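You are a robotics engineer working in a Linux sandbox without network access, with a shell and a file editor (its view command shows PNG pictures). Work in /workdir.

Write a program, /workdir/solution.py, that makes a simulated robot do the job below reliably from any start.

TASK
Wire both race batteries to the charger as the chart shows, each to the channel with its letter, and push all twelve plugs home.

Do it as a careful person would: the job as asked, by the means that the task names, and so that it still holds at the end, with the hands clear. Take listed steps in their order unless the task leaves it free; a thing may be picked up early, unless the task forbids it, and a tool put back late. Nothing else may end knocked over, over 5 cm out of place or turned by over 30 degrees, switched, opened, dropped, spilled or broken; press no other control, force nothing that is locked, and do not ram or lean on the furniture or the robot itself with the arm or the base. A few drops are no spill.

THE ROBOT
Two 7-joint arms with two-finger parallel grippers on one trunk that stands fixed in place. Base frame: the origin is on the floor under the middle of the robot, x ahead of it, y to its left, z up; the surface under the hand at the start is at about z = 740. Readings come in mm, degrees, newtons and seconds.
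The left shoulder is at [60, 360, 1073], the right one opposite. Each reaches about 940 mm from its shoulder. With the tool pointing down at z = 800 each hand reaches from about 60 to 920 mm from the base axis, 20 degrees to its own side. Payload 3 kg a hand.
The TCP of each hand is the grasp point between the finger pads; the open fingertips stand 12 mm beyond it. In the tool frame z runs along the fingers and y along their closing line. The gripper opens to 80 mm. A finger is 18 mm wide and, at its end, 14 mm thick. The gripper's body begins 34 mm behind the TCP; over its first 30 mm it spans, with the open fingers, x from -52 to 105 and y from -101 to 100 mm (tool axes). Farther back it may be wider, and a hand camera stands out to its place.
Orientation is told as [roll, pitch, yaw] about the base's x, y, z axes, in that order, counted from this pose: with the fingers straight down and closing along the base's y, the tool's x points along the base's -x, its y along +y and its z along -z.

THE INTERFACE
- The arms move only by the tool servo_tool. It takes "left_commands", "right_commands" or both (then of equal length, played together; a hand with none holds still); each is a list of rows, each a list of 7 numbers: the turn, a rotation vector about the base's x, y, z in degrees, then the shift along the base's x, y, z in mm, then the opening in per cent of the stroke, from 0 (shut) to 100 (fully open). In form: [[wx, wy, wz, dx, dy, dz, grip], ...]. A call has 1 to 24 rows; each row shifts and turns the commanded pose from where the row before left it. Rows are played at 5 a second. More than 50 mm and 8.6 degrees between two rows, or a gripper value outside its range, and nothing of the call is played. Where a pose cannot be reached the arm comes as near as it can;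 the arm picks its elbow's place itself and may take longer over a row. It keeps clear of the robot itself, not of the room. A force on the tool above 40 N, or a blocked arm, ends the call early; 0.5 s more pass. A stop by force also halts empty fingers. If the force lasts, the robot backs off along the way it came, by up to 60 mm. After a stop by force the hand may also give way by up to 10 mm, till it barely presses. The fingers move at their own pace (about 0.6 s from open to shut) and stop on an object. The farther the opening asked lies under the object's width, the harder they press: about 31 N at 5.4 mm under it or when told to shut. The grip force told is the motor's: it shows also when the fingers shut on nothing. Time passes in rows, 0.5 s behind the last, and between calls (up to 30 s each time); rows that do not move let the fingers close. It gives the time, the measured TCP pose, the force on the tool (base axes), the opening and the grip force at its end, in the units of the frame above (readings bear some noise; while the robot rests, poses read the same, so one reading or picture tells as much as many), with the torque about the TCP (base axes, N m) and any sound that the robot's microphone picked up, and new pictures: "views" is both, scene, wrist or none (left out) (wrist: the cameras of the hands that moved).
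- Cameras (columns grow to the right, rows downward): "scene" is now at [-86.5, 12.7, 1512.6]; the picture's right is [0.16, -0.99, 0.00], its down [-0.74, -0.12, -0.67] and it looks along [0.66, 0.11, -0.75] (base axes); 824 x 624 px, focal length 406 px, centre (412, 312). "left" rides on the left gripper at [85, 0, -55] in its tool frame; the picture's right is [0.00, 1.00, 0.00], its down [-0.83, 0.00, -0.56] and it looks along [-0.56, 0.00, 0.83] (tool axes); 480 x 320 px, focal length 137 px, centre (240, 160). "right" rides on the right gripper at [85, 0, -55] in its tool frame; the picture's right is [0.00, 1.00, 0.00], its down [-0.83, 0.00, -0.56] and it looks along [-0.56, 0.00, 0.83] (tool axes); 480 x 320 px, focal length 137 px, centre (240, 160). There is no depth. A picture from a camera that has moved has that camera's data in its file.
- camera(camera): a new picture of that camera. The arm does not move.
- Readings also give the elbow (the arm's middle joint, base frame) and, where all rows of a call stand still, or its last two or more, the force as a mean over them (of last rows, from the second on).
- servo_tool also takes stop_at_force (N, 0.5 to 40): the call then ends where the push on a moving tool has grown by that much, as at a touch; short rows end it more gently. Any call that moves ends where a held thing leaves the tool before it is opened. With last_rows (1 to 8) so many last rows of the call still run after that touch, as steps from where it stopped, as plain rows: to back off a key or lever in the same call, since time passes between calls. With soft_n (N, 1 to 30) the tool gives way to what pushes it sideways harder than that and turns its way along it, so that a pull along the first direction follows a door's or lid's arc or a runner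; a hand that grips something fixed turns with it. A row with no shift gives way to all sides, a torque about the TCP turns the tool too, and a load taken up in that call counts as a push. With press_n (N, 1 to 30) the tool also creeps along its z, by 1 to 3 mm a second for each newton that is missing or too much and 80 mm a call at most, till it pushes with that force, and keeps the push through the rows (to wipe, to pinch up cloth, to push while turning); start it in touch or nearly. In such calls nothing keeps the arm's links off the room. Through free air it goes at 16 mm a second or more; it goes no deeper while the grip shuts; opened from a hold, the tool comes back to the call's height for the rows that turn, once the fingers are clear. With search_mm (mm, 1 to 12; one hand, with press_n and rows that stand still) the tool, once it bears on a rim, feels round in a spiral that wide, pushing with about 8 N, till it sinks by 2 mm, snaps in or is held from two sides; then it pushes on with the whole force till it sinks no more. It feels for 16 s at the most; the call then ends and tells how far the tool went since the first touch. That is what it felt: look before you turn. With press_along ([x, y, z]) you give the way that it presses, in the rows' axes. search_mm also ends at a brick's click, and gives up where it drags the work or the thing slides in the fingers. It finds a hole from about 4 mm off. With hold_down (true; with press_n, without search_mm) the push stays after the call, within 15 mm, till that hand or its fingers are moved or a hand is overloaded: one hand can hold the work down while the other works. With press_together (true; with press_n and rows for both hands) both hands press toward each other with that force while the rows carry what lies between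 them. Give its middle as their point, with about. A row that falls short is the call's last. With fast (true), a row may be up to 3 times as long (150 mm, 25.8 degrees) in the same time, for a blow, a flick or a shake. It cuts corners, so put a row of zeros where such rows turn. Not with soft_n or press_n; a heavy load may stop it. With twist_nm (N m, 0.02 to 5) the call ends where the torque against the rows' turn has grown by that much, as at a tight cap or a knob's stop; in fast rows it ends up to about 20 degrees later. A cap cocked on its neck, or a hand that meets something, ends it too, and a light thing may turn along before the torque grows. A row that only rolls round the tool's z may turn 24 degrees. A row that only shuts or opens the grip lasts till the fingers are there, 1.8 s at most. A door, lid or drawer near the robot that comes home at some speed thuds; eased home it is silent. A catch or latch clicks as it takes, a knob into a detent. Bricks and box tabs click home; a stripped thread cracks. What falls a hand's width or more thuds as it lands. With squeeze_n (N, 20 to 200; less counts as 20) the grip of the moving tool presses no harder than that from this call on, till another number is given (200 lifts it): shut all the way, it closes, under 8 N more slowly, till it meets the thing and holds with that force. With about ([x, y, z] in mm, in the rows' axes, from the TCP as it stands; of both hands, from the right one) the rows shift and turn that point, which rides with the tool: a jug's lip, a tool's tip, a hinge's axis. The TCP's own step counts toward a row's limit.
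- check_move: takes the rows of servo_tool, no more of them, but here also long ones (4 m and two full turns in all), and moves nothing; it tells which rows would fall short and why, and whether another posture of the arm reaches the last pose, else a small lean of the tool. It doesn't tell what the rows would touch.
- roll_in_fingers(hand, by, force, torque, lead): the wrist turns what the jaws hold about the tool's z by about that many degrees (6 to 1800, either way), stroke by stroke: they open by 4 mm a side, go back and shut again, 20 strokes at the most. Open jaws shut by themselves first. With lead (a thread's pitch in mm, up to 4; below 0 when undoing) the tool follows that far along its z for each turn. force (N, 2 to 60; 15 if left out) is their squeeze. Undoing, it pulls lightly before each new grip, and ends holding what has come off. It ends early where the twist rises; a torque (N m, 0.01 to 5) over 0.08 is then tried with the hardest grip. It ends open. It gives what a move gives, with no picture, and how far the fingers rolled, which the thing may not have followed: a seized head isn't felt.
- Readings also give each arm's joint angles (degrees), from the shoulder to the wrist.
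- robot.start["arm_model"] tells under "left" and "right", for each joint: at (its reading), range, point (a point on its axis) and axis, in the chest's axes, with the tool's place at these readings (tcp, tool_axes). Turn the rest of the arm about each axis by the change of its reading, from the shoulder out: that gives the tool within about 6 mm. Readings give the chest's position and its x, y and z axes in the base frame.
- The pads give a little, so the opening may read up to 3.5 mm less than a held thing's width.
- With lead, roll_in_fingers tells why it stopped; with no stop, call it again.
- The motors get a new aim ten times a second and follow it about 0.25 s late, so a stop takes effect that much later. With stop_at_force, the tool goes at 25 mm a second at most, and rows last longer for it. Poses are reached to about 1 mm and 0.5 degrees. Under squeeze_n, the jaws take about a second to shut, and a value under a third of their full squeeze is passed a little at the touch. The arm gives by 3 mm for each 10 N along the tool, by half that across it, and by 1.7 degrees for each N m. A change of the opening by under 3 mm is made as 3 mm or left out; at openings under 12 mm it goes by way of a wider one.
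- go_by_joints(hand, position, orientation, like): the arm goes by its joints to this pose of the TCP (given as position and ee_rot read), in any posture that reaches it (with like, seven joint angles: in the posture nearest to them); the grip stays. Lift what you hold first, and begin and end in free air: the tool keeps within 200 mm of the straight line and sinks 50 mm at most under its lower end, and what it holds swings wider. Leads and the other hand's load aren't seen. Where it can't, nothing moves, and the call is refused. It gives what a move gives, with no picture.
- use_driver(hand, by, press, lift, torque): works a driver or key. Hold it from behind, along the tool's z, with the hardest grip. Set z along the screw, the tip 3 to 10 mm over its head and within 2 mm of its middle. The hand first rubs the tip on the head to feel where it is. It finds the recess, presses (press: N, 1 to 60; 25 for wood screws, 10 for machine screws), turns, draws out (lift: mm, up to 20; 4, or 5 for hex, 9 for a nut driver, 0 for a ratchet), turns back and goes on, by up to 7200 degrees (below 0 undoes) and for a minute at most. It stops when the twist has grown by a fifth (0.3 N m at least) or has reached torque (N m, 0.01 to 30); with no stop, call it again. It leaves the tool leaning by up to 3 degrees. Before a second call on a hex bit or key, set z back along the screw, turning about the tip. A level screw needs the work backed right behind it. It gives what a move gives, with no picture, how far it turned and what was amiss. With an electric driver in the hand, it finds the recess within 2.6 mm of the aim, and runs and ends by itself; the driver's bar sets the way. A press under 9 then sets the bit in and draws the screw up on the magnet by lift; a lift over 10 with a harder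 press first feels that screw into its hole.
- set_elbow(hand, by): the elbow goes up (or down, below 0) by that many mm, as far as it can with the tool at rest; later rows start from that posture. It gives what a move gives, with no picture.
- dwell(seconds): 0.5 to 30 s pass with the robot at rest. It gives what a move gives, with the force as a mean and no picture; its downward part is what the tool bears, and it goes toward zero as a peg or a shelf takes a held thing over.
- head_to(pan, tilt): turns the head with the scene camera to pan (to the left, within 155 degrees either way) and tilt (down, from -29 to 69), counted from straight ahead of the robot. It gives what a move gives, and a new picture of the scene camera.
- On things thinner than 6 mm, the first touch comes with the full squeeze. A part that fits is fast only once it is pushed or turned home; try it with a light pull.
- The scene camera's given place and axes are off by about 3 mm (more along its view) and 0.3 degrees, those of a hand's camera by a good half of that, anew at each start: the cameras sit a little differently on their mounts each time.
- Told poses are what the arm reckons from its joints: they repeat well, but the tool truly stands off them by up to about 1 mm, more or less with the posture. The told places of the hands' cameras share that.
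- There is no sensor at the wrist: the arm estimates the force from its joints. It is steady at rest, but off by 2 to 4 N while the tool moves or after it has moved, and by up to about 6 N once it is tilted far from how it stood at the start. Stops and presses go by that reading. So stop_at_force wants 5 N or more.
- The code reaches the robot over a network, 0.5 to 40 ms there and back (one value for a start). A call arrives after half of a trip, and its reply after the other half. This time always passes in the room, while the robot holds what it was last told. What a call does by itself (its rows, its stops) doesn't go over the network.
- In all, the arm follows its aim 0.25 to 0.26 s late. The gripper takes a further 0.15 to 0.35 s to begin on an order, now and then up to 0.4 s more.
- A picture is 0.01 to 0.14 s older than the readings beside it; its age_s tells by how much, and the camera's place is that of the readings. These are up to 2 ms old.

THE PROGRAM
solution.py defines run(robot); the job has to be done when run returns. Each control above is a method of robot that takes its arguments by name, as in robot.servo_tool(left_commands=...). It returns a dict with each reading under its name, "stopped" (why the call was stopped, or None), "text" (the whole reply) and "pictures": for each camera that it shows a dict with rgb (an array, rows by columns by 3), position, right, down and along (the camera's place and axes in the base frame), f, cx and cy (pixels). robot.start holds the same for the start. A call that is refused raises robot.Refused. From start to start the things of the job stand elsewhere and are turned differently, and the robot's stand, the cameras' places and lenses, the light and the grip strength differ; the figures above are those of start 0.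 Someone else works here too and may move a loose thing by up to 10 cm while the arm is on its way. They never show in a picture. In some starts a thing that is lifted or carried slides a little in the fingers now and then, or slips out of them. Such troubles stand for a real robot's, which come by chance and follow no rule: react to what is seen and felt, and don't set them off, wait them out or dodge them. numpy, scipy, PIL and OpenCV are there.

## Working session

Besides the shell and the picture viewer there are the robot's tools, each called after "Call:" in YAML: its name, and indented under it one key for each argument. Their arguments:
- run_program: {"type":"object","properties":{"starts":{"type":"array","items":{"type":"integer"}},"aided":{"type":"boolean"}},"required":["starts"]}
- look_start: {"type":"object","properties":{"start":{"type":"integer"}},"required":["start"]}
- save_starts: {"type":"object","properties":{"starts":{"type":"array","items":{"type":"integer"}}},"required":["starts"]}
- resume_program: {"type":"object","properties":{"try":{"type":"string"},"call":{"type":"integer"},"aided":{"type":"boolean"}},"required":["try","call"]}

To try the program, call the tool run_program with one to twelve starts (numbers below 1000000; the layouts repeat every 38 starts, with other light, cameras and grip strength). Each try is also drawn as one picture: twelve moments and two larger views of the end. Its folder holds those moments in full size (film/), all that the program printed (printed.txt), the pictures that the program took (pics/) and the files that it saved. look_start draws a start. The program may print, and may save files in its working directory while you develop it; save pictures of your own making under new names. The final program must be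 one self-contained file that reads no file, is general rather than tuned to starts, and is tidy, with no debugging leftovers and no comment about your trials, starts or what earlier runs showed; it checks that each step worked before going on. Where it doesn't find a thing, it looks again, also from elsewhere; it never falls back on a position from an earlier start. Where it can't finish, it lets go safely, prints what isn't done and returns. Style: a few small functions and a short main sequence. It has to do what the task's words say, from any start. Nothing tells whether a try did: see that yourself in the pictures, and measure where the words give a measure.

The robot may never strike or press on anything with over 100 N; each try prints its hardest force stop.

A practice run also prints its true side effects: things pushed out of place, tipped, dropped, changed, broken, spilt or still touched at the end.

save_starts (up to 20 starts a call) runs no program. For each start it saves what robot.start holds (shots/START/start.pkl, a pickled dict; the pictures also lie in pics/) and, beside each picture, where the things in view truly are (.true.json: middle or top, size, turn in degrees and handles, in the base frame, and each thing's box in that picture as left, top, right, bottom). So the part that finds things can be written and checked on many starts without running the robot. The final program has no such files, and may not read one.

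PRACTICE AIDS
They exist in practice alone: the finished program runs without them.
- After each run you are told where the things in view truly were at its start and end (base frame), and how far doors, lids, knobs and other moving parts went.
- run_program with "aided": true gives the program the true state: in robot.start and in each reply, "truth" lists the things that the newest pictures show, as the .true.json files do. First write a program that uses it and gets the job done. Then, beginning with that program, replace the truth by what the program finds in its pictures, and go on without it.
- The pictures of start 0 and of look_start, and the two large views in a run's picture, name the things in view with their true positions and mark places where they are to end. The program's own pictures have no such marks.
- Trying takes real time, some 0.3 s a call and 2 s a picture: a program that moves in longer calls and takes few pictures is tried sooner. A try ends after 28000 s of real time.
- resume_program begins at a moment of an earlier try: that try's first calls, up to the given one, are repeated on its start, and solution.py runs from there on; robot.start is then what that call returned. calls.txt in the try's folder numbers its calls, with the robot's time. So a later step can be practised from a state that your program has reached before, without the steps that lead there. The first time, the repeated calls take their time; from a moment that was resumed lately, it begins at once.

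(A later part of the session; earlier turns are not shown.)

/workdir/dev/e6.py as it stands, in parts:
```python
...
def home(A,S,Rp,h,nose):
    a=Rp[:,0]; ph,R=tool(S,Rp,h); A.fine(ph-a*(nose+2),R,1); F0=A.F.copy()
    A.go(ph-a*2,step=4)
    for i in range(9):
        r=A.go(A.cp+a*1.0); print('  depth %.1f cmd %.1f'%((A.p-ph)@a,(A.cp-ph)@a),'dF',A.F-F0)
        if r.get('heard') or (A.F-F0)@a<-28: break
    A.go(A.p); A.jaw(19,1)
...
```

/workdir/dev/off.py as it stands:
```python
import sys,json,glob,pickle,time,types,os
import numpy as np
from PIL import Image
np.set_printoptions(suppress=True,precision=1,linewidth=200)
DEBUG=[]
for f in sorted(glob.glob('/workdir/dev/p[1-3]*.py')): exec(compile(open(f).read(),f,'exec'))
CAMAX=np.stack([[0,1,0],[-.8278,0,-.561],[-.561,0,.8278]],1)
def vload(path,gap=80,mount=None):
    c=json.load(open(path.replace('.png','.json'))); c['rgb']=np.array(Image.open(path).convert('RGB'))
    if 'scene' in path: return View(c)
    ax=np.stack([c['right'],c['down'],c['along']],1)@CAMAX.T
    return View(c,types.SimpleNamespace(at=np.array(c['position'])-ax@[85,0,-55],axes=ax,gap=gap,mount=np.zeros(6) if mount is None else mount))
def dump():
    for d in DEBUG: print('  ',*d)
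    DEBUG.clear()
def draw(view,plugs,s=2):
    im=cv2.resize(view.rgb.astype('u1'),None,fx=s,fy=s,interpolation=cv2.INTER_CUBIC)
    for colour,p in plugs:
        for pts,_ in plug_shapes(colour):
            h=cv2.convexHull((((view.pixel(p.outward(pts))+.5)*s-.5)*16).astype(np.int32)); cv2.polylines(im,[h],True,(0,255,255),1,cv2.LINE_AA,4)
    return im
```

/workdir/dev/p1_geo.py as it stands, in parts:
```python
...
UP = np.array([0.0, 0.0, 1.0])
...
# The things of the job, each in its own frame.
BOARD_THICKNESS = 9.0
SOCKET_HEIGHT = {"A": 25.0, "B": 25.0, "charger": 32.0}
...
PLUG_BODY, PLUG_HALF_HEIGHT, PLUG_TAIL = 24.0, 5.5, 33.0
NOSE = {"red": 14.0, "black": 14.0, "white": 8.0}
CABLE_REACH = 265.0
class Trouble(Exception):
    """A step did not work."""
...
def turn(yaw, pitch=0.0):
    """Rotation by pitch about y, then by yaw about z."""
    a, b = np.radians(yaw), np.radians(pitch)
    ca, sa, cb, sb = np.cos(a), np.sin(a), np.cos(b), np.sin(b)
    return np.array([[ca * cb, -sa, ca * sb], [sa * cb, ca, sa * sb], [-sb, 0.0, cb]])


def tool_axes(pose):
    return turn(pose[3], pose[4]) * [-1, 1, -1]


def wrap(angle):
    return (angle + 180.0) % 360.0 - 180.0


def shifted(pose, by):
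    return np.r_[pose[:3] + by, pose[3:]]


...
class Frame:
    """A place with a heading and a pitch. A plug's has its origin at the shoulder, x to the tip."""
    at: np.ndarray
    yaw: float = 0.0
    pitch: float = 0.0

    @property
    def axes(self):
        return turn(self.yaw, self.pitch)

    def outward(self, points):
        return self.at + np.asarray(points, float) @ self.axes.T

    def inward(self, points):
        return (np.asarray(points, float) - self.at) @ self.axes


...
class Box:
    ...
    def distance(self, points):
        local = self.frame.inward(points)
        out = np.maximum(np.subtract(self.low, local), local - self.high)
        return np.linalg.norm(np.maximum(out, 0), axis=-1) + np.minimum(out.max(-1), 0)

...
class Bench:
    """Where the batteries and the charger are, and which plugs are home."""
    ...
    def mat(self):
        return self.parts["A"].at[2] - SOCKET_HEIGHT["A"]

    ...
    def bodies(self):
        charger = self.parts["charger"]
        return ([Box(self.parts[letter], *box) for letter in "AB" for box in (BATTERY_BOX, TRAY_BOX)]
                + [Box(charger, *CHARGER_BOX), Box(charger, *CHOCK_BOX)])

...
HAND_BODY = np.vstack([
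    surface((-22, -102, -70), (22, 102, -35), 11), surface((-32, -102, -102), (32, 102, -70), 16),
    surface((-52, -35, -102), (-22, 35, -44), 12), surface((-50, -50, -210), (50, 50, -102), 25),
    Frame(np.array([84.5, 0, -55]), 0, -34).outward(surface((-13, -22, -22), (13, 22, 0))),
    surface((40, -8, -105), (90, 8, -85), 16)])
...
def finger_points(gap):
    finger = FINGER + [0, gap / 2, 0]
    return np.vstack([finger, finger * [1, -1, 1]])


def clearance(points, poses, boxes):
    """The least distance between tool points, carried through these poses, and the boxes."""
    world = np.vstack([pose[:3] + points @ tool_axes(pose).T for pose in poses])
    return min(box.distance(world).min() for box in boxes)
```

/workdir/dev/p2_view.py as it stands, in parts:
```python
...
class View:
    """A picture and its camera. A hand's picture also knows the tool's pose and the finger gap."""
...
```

```bash
cd /workdir; cat > dev/p4_hand.py <<'E'


# ---------------------------------------------------------------- moving a hand

class Hand:
    """One arm: its last readings, the pose that it was last told, and its moves."""

    def __init__(self, robot, side):
        self.robot, self.side = robot, side
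        self.sign = 1 if side == "left" else -1
        self.mount = np.zeros(6)
        self.clicked = False
        self.read(robot.start)
        self.grip = 100.0
        self.aim = np.r_[self.at, -60.0 * self.sign, 0]
        self.resync()

    def read(self, reply):
        self.at = np.array(reply[f"{self.side}_position"], float)
        self.axes = Rotation.from_euler("xyz", reply[f"{self.side}_ee_rot"], degrees=True).as_matrix() * [-1, 1, -1]
        self.gap = reply[f"{self.side}_finger_gap"]
        self.force = np.array(reply[f"{self.side}_wrist_force"], float)
        self.clicked |= "snap" in str(reply.get("heard"))
        self.clock = reply["clock"]  #dbg
        if reply.get("heard") or reply.get("stopped"): note(self.side, reply["clock"], "heard", reply.get("heard"), "stopped", str(reply.get("stopped"))[:110], self.at, self.force)  #dbg

    def resync(self):
        """Take the measured pose as the one that the next rows start from."""
        yaw = self.aim[3] + wrap(np.degrees(np.arctan2(-self.axes[0, 1], self.axes[1, 1])) - self.aim[3])
        ahead, _, up = self.axes[:, 2] @ turn(yaw)
        self.aim, self.aim_axes = np.r_[self.at, yaw, np.degrees(np.arctan2(-ahead, -up))], self.axes

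    def wound(self, pose):
        """The same pose, with its yaw counted within the wrist's range."""
        middle = -60.0 * self.sign
        return np.r_[pose[:3], middle + wrap(pose[3] - middle), pose[4]]

    def steps(self, path, pace, swing=7.0):
        poses = []
        for start, end in zip([self.aim, *path], path):
            change = end - start
            count = int(np.ceil(max(np.linalg.norm(change[:3]) / pace, np.linalg.norm(change[3:]) / swing, 0.1)))
            poses += [start + change * k / count for k in range(1, count + 1)]
        return poses

    def commands(self, poses):
        rows, at, axes = [], self.aim[:3], self.aim_axes
        for pose in poses:
            turned = Rotation.from_matrix(tool_axes(pose) @ axes.T).as_rotvec(degrees=True)
            rows.append(np.r_[turned, pose[:3] - at, self.grip].tolist())
            at, axes = pose[:3], tool_axes(pose)
        return {f"{self.side}_commands": rows}

    def reaches(self, *path):
        poses = self.steps(path, 400.0, 70.0)
        reply = self.robot.check_move(**self.commands(poses[:24]))
        if "every row is in reach" not in reply["text"]: note("   unreachable", reply["text"][:150])  #dbg
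        return "every row is in reach" in reply["text"]

    def play(self, poses, **options):
        """Go through these poses, one to a row. Returns whether nothing stopped the hand."""
        for first in range(0, len(poses), 24):
            part = poses[first:first + 24]
            reply = self.robot.servo_tool(**self.commands(part), **options)
            self.read(reply)
            self.aim, self.aim_axes = part[-1], tool_axes(part[-1])
            off = np.degrees(Rotation.from_matrix(self.axes @ self.aim_axes.T).magnitude())
            if reply["stopped"] or "press_n" in options or np.linalg.norm(self.at - self.aim[:3]) > 10 or off > 4:
                if "press_n" not in options: note("   short", self.aim, self.at, round(off, 1), reply["text"][:160].replace("\n", " | "))  #dbg
                self.resync()
                return False
        return True

    def move(self, *path, pace=40.0, **options):
        if not self.play(self.steps(path, pace), **options):
            raise Trouble(f"the {self.side} hand was stopped on its way")

    def settle(self, pose):
        """Go to a pose and take out what the arm misses it by."""
        self.move(pose, pace=20.0)
        if np.linalg.norm(pose[:3] - self.at) > 0.4:
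            self.move(shifted(self.aim, pose[:3] - self.at))

    def feel(self, shift, force, pace=3.0):
        """Shift the tool slowly till it meets this force. Returns whether it went the whole way."""
        return self.play(self.steps([shifted(self.aim, shift)], pace), stop_at_force=force)

    def press(self, direction, force, **options):
        self.play([self.aim] * 3, press_n=force, press_along=[float(part) for part in direction], **options)

    def jaws(self, gap):
        self.grip = gap / 0.8
        self.play([self.aim])

    def look(self):
        self.play([self.aim])
        return View(self.robot.camera(camera=self.side)["pictures"][self.side], self)

    def rise(self, height):
        self.move(shifted(self.aim, UP * max(height - self.aim[2], 0)))

    def travel(self, pose, height, pace=40.0):
        """Go to a pose by way of a safe height."""
        self.move(*self.route(self.aim, pose, height), pace=pace)

    @staticmethod
    def route(start, end, height):
        return [shifted(pose, UP * max(height - pose[2], 0)) for pose in (start, end)] + [end]
E
cat > dev/p5_plan.py <<'E'


# ---------------------------------------------------------------- choosing grasps

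PICK_GAP, RELEASE_GAP = 26.0, 19.0


@dataclass(frozen=True)
class Grasp:
    """How the fingers sit on a plug: their lean toward its tip, and whether the camera is at the tip's end."""
    lean: float
    flip: bool

    def pose(self, plug):
        sin, cos = np.sin(np.radians(self.lean)), np.cos(np.radians(self.lean))
        at = plug.outward([-4.5 - 12 * max(sin, 0) - 9 * cos, 0, 12 * cos + 9 * abs(sin) - PLUG_HALF_HEIGHT + 1.2])
        if self.flip:
            return np.r_[at, plug.yaw + 180, self.lean - plug.pitch]
        return np.r_[at, plug.yaw, plug.pitch - self.lean]


UPRIGHT_GRASPS = [Grasp(lean, flip) for lean in (0, 10, 20, 30) for flip in (False, True)]
LEANING_GRASPS = [Grasp(lean, flip) for lean in range(20, 51, 5) for flip in (False, True)]


def backed(pose, by):
    """A pose drawn back along the fingers."""
    return shifted(pose, -by * tool_axes(pose)[:, 2])


def room(poses, gap, obstacles):
    """How much room the hand has to spare in these poses; below zero it is too tight."""
    fingers = clearance(finger_points(gap), poses, obstacles)
    return min(clearance(HAND_BODY, poses, obstacles) - 3.0, 12.0) if fingers > 0.3 else -1.0


def pick_pose(hand, bench, grasp, plug):
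    """The grasp's pose on a lying plug, with the fingertips kept off the mat."""
    pose = hand.wound(grasp.pose(plug))
    lowest = (finger_points(0) @ tool_axes(pose).T + pose[:3])[:, 2].min()
    return shifted(pose, UP * max(bench.mat + 1.0 - lowest, 0))


def seat_poses(hand, bench, key, grasp, rolled=False):
    """The poses in which this grasp has a plug home in a socket, each with its spare room."""
    socket, obstacles = bench.socket(*key), bench.obstacles()
    if key[0] == "charger":
        spins = [0]
    elif key[2] == "white":
        spins = [90, 270] if rolled else [0, 180]
    else:
        spins = range(0, 360, 30)
    poses = [hand.wound(grasp.pose(replace(socket, yaw=socket.yaw + spin))) for spin in spins]
    seats = [(room([pose, backed(pose, 12)], RELEASE_GAP, obstacles), pose) for pose in poses]
    return [(spare, pose) for spare, pose in seats if spare >= 0]


def hover_pose(bench, key, seat):
    """Where the hand holds a plug above and before its socket."""
    if key[0] == "charger":
        return shifted(seat, UP * 45 - (NOSE[key[2]] + 12) * bench.socket(*key).axes[:, 0])
    return shifted(seat, UP * 55)


def ways(hand, bench, key, plug, clutter):
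    """The grasps that take a plug from where it lies into a socket, as (cost, grasp, pick, seat), best first."""
    obstacles, found = bench.obstacles() + clutter, []
    for grasp in UPRIGHT_GRASPS if key[0] == "charger" else LEANING_GRASPS:
        pick = pick_pose(hand, bench, grasp, plug)
        spare = room([pick], PICK_GAP, obstacles)
        if spare >= 0:
            liking = grasp.lean / 2 + 4 * grasp.flip if key[0] == "charger" else abs(grasp.lean - 35) / 8
            found += [(liking + abs(seat[3] - pick[3]) / 30 - min(spare, seat_spare), grasp, pick, seat)
                      for seat_spare, seat in seat_poses(hand, bench, key, grasp)]
    return sorted(found, key=lambda way: way[0])


def choose_way(hand, bench, key, plug, clutter):
    """The best grasp and seat pose that the arm can reach, or None."""
    for _, grasp, pick, seat in ways(hand, bench, key, plug, clutter)[:14]:
        if hand.reaches(*hand.route(hand.aim, pick, bench.safe), *hand.route(pick, seat, bench.safe)):
            return grasp, seat
    return None


def choose_move(hand, bench, key, plug, clutter):
    """A grasp and a free place to which it can shift a plug so that the plug can be taken well from there."""
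    obstacles, board = bench.obstacles() + clutter, bench.board
    first = bench.socket("charger", *key[1:])
    places = [Frame(board.outward([x, hand.sign * y, PLUG_HALF_HEIGHT]), board.yaw + hand.sign * yaw)
              for x in range(-100, 81, 20) for y in range(180, 321, 20) for yaw in range(-120, 180, 20)]
    if key[0] != "charger":
        places = [place for place in places
                  if np.linalg.norm(place.outward([-80, 0, 0]) - first.outward([-80, 0, 0])) < CABLE_REACH - 94]
    places.sort(key=lambda place: np.linalg.norm(place.outward([-50, 0, 0]) - plug.outward([-50, 0, 0]))
                + np.linalg.norm(place.at - plug.at))
    line = np.linspace([-70, 0, 0], [25, 0, 0], 10)
    free = (place for place in places if np.linalg.norm(place.at - plug.at) + abs(wrap(place.yaw - plug.yaw)) > 25
            and min(box.distance(place.outward(line)).min() for box in bench.bodies() + clutter) > 22)
    good = (place for place in free if any(cost < -1 for cost, *_ in ways(hand, bench, key, place, clutter)))
    for place in itertools.islice(good, 6):
        for grasp in UPRIGHT_GRASPS + [Grasp(-15, False), Grasp(-15, True)]:
            pick, drop = (pick_pose(hand, bench, grasp, frame) for frame in (plug, place))
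            if (room([pick, drop], PICK_GAP, obstacles) >= 0 and abs(pick[3] - drop[3]) <= 180
                    and hand.reaches(*hand.route(hand.aim, pick, bench.safe), *hand.route(pick, drop, bench.safe))):
                return grasp, drop
    return None
E
python3 - <<'E'
import re
p='/workdir/dev/p1_geo.py'; s=open(p).read()
s=s.replace('''    @property
    def board(self):''','''    @property
    def safe(self):
        """A height at which a hand clears everything on the board."""
        return self.mat + 105.0

    @property
    def board(self):''')
s=s.replace("BOARD_THICKNESS = 9.0","TABLE_HEIGHT, BOARD_THICKNESS = 740.0, 9.0")
open(p,'w').write(s)
E
cat > dev/t2.py <<'E'
exec(open('/workdir/dev/off.py').read())
for f in ('p4_hand','p5_plan'): exec(open(f'/workdir/dev/{f}.py').read())
b=Bench({'A':Frame(np.array([615.1,126.8,774.3]),-1.2),'B':Frame(np.array([611.9,-37.6,774.3]),-1.2),'charger':Frame(np.array([730.5,60.7,780.9]),-1.2)})
print(b.board)
h=Hand.__new__(Hand); h.sign=1
def show(key,x,y,yaw):
    t=time.time(); w=ways(h,b,key,Frame(b.board.outward([x,h.sign*y,5.5]),h.sign*yaw),[])
    print(key,x,y,yaw,len(w),[(round(c,1),g.lean,int(g.flip),round(s[3])) for c,g,p,s in w[:4]],'%.2f'%(time.time()-t))
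for s,L in ((1,'A'),(-1,'B')):
  h.sign=s; b.home=set()
  for c in (('white','black','red') if s>0 else ('red','white','black')):
    show(('charger',L,c),86,205,-90); b.home.add(('charger',L,c))
    for x,y,yaw in [(-30,195,30),(-30,230,30),(-10,200,0),(-20,250,60),(-10,280,90),(0,200,-30)]: show((L,L,c),x,y,yaw)
    b.home.add((L,L,c))
E
python3 dev/t2.py
```

```text
Frame(at=array([699.9,  60.8, 749.3]), yaw=-1.2, pitch=0.0)
('charger', 'A', 'white') 86 205 -90 8 [(np.float64(-6.1), 0, 0, -1), (np.float64(-0.9), 10, 0, -1), (np.float64(5.5), 20, 0, -1), (np.float64(5.8), 0, 1, -181)] 0.02
('A', 'A', 'white') -30 195 30 0 [] 0.04
('A', 'A', 'white') -30 230 30 0 [] 0.04
('A', 'A', 'white') -10 200 0 0 [] 0.05
('A', 'A', 'white') -20 250 60 1 [(np.float64(1.9), 45, 1, -91)] 0.04
('A', 'A', 'white') -10 280 90 2 [(np.float64(-6.1), 45, 1, -91), (np.float64(0.7), 50, 1, -91)] 0.06
('A', 'A', 'white') 0 200 -30 0 [] 0.05
('charger', 'A', 'black') 86 205 -90 6 [(np.float64(-6.1), 0, 0, -1), (np.float64(-0.9), 10, 0, -1), (np.float64(5.8), 0, 1, -181), (np.float64(9.1), 10, 1, -181)] 0.03
('A', 'A', 'black') -30 195 30 6 [(np.float64(-0.0), 25, 0, -151), (np.float64(1.0), 25, 0, -181), (np.float64(1.5), 30, 0, -151), (np.float64(2.5), 30, 0, -181)] 0.16
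('A', 'A', 'black') -30 230 30 6 [(np.float64(-0.0), 25, 0, -151), (np.float64(1.0), 25, 0, -181), (np.float64(1.5), 30, 0, -151), (np.float64(2.5), 30, 0, -181)] 0.15
('A', 'A', 'black') -10 200 0 8 [(np.float64(-3.3), 25, 0, -151), (np.float64(-3.0), 25, 0, -181), (np.float64(-1.1), 30, 0, -151), (np.float64(-0.1), 30, 0, -181)] 0.20
('A', 'A', 'black') -20 250 60 5 [(np.float64(-2.5), 40, 1, -1), (np.float64(-1.5), 40, 1, 29), (np.float64(4.9), 45, 1, -1), (np.float64(5.9), 45, 1, 29)] 0.16
('A', 'A', 'black') -10 280 90 15 [(np.float64(-4.2), 40, 1, -1), (np.float64(-3.2), 40, 1, 29), (np.float64(-3.2), 45, 1, -1), (np.float64(-2.2), 45, 1, 29)] 0.25
('A', 'A', 'black') 0 200 -30 8 [(np.float64(-4.3), 25, 0, -151), (np.float64(-4.0), 25, 0, -181), (np.float64(-2.1), 30, 0, -151), (np.float64(-1.1), 30, 0, -181)] 0.21
('charger', 'A', 'red') 86 205 -90 6 [(np.float64(-6.1), 0, 0, -1), (np.float64(-0.9), 10, 0, -1), (np.float64(5.8), 0, 1, -181), (np.float64(9.1), 10, 1, -181)] 0.03
('A', 'A', 'red') -30 195 30 12 [(np.float64(-4.1), 25, 0, 89), (np.float64(-2.6), 30, 0, 89), (np.float64(-1.6), 30, 0, 119), (np.float64(-1.5), 25, 0, 119)] 0.19
('A', 'A', 'red') -30 230 30 12 [(np.float64(-4.1), 25, 0, 89), (np.float64(-2.6), 30, 0, 89), (np.float64(-1.6), 30, 0, 119), (np.float64(-1.5), 25, 0, 119)] 0.19
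('A', 'A', 'red') -10 200 0 14 [(np.float64(-3.5), 25, 0, 89), (np.float64(-3.2), 30, 0, 89), (np.float64(-3.0), 25, 0, -181), (np.float64(-2.2), 30, 0, 119)] 0.24
('A', 'A', 'red') -20 250 60 7 [(np.float64(-3.5), 40, 1, -31), (np.float64(-2.5), 40, 1, -1), (np.float64(1.9), 45, 1, -91), (np.float64(2.0), 45, 1, -151)] 0.19
('A', 'A', 'red') -10 280 90 25 [(np.float64(-6.4), 25, 0, 89), (np.float64(-6.1), 30, 0, 89), (np.float64(-6.1), 45, 1, -91), (np.float64(-5.2), 40, 1, -31)] 0.29
('A', 'A', 'red') 0 200 -30 14 [(np.float64(-4.0), 25, 0, -181), (np.float64(-2.6), 25, 0, -211), (np.float64(-2.5), 25, 0, 89), (np.float64(-2.2), 30, 0, 89)] 0.24
('charger', 'B', 'red') 86 205 -90 8 [(np.float64(-5.4), 0, 0, -1), (np.float64(0.8), 10, 0, -1), (np.float64(4.8), 0, 1, 179), (np.float64(7.6), 20, 0, -1)] 0.02
('B', 'B', 'red') -30 195 30 9 [(np.float64(-2.4), 25, 0, 149), (np.float64(-2.1), 25, 0, 179), (np.float64(-0.4), 25, 0, 209), (np.float64(-0.2), 30, 0, 149)] 0.17
('B', 'B', 'red') -30 230 30 9 [(np.float64(-2.4), 25, 0, 179), (np.float64(-2.4), 25, 0, 149), (np.float64(-0.4), 25, 0, 209), (np.float64(-0.2), 30, 0, 149)] 0.19
('B', 'B', 'red') -10 200 0 12 [(np.float64(-3.4), 25, 0, 149), (np.float64(-3.1), 25, 0, 179), (np.float64(-1.4), 25, 0, 209), (np.float64(-1.2), 30, 0, 149)] 0.22
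('B', 'B', 'red') -20 250 60 9 [(np.float64(-3.6), 40, 1, 29), (np.float64(-2.6), 40, 1, -1), (np.float64(-1.6), 40, 1, -31), (np.float64(1.7), 45, 1, 89)] 0.17
('B', 'B', 'red') -10 280 90 26 [(np.float64(-6.1), 45, 1, 89), (np.float64(-5.1), 40, 1, 29), (np.float64(-5.1), 45, 1, 59), (np.float64(-4.1), 40, 1, -1)] 0.27
('B', 'B', 'red') 0 200 -30 12 [(np.float64(-4.4), 25, 0, 149), (np.float64(-4.1), 25, 0, 179), (np.float64(-2.4), 25, 0, 209), (np.float64(-2.2), 30, 0, 149)] 0.22
('charger', 'B', 'white') 86 205 -90 6 [(np.float64(-5.4), 0, 0, -1), (np.float64(0.8), 10, 0, -1), (np.float64(4.8), 0, 1, 179), (np.float64(10.7), 10, 1, 179)] 0.03
('B', 'B', 'white') -30 195 30 3 [(np.float64(-5.9), 25, 0, -91), (np.float64(-4.1), 30, 0, -91), (np.float64(-1.3), 20, 0, -91)] 0.05
('B', 'B', 'white') -30 230 30 3 [(np.float64(-6.3), 25, 0, -91), (np.float64(-4.1), 30, 0, -91), (np.float64(-1.3), 20, 0, -91)] 0.06
('B', 'B', 'white') -10 200 0 3 [(np.float64(-5.3), 25, 0, -91), (np.float64(-3.1), 30, 0, -91), (np.float64(-0.3), 20, 0, -91)] 0.06
('B', 'B', 'white') -20 250 60 1 [(np.float64(1.7), 45, 1, 89)] 0.05
('B', 'B', 'white') -10 280 90 5 [(np.float64(-8.3), 25, 0, -91), (np.float64(-6.1), 30, 0, -91), (np.float64(-6.1), 45, 1, 89), (np.float64(-3.3), 20, 0, -91)] 0.08
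('B', 'B', 'white') 0 200 -30 3 [(np.float64(-4.3), 25, 0, -91), (np.float64(-2.1), 30, 0, -91), (np.float64(0.7), 20, 0, -91)] 0.07
('charger', 'B', 'black') 86 205 -90 6 [(np.float64(-5.4), 0, 0, -1), (np.float64(0.8), 10, 0, -1), (np.float64(4.8), 0, 1, 179), (np.float64(10.7), 10, 1, 179)] 0.04
('B', 'B', 'black') -30 195 30 15 [(np.float64(-5.9), 25, 0, -91), (np.float64(-3.6), 25, 0, -61), (np.float64(-2.3), 20, 0, -61), (np.float64(-1.6), 30, 0, -61)] 0.18
('B', 'B', 'black') -30 230 30 15 [(np.float64(-7.3), 25, 0, -91), (np.float64(-5.1), 30, 0, -61), (np.float64(-4.1), 30, 0, -91), (np.float64(-3.6), 25, 0, -61)] 0.21
('B', 'B', 'black') -10 200 0 10 [(np.float64(-1.3), 20, 0, -61), (np.float64(-0.3), 20, 0, -91), (np.float64(0.4), 25, 0, -61), (np.float64(1.4), 25, 0, -91)] 0.13
('B', 'B', 'black') -20 250 60 8 [(np.float64(-3.6), 40, 1, 29), (np.float64(-2.6), 40, 1, -1), (np.float64(0.7), 45, 1, 119), (np.float64(1.6), 45, 1, 149)] 0.19
('B', 'B', 'black') -10 280 90 29 [(np.float64(-9.9), 25, 0, -91), (np.float64(-6.1), 30, 0, -91), (np.float64(-6.1), 45, 1, 89), (np.float64(-5.2), 30, 0, -61)] 0.29
('B', 'B', 'black') 0 200 -30 17 [(np.float64(-5.0), 25, 0, -91), (np.float64(-4.1), 25, 0, 179), (np.float64(-3.1), 25, 0, 209), (np.float64(-3.1), 30, 0, -61)] 0.24
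```

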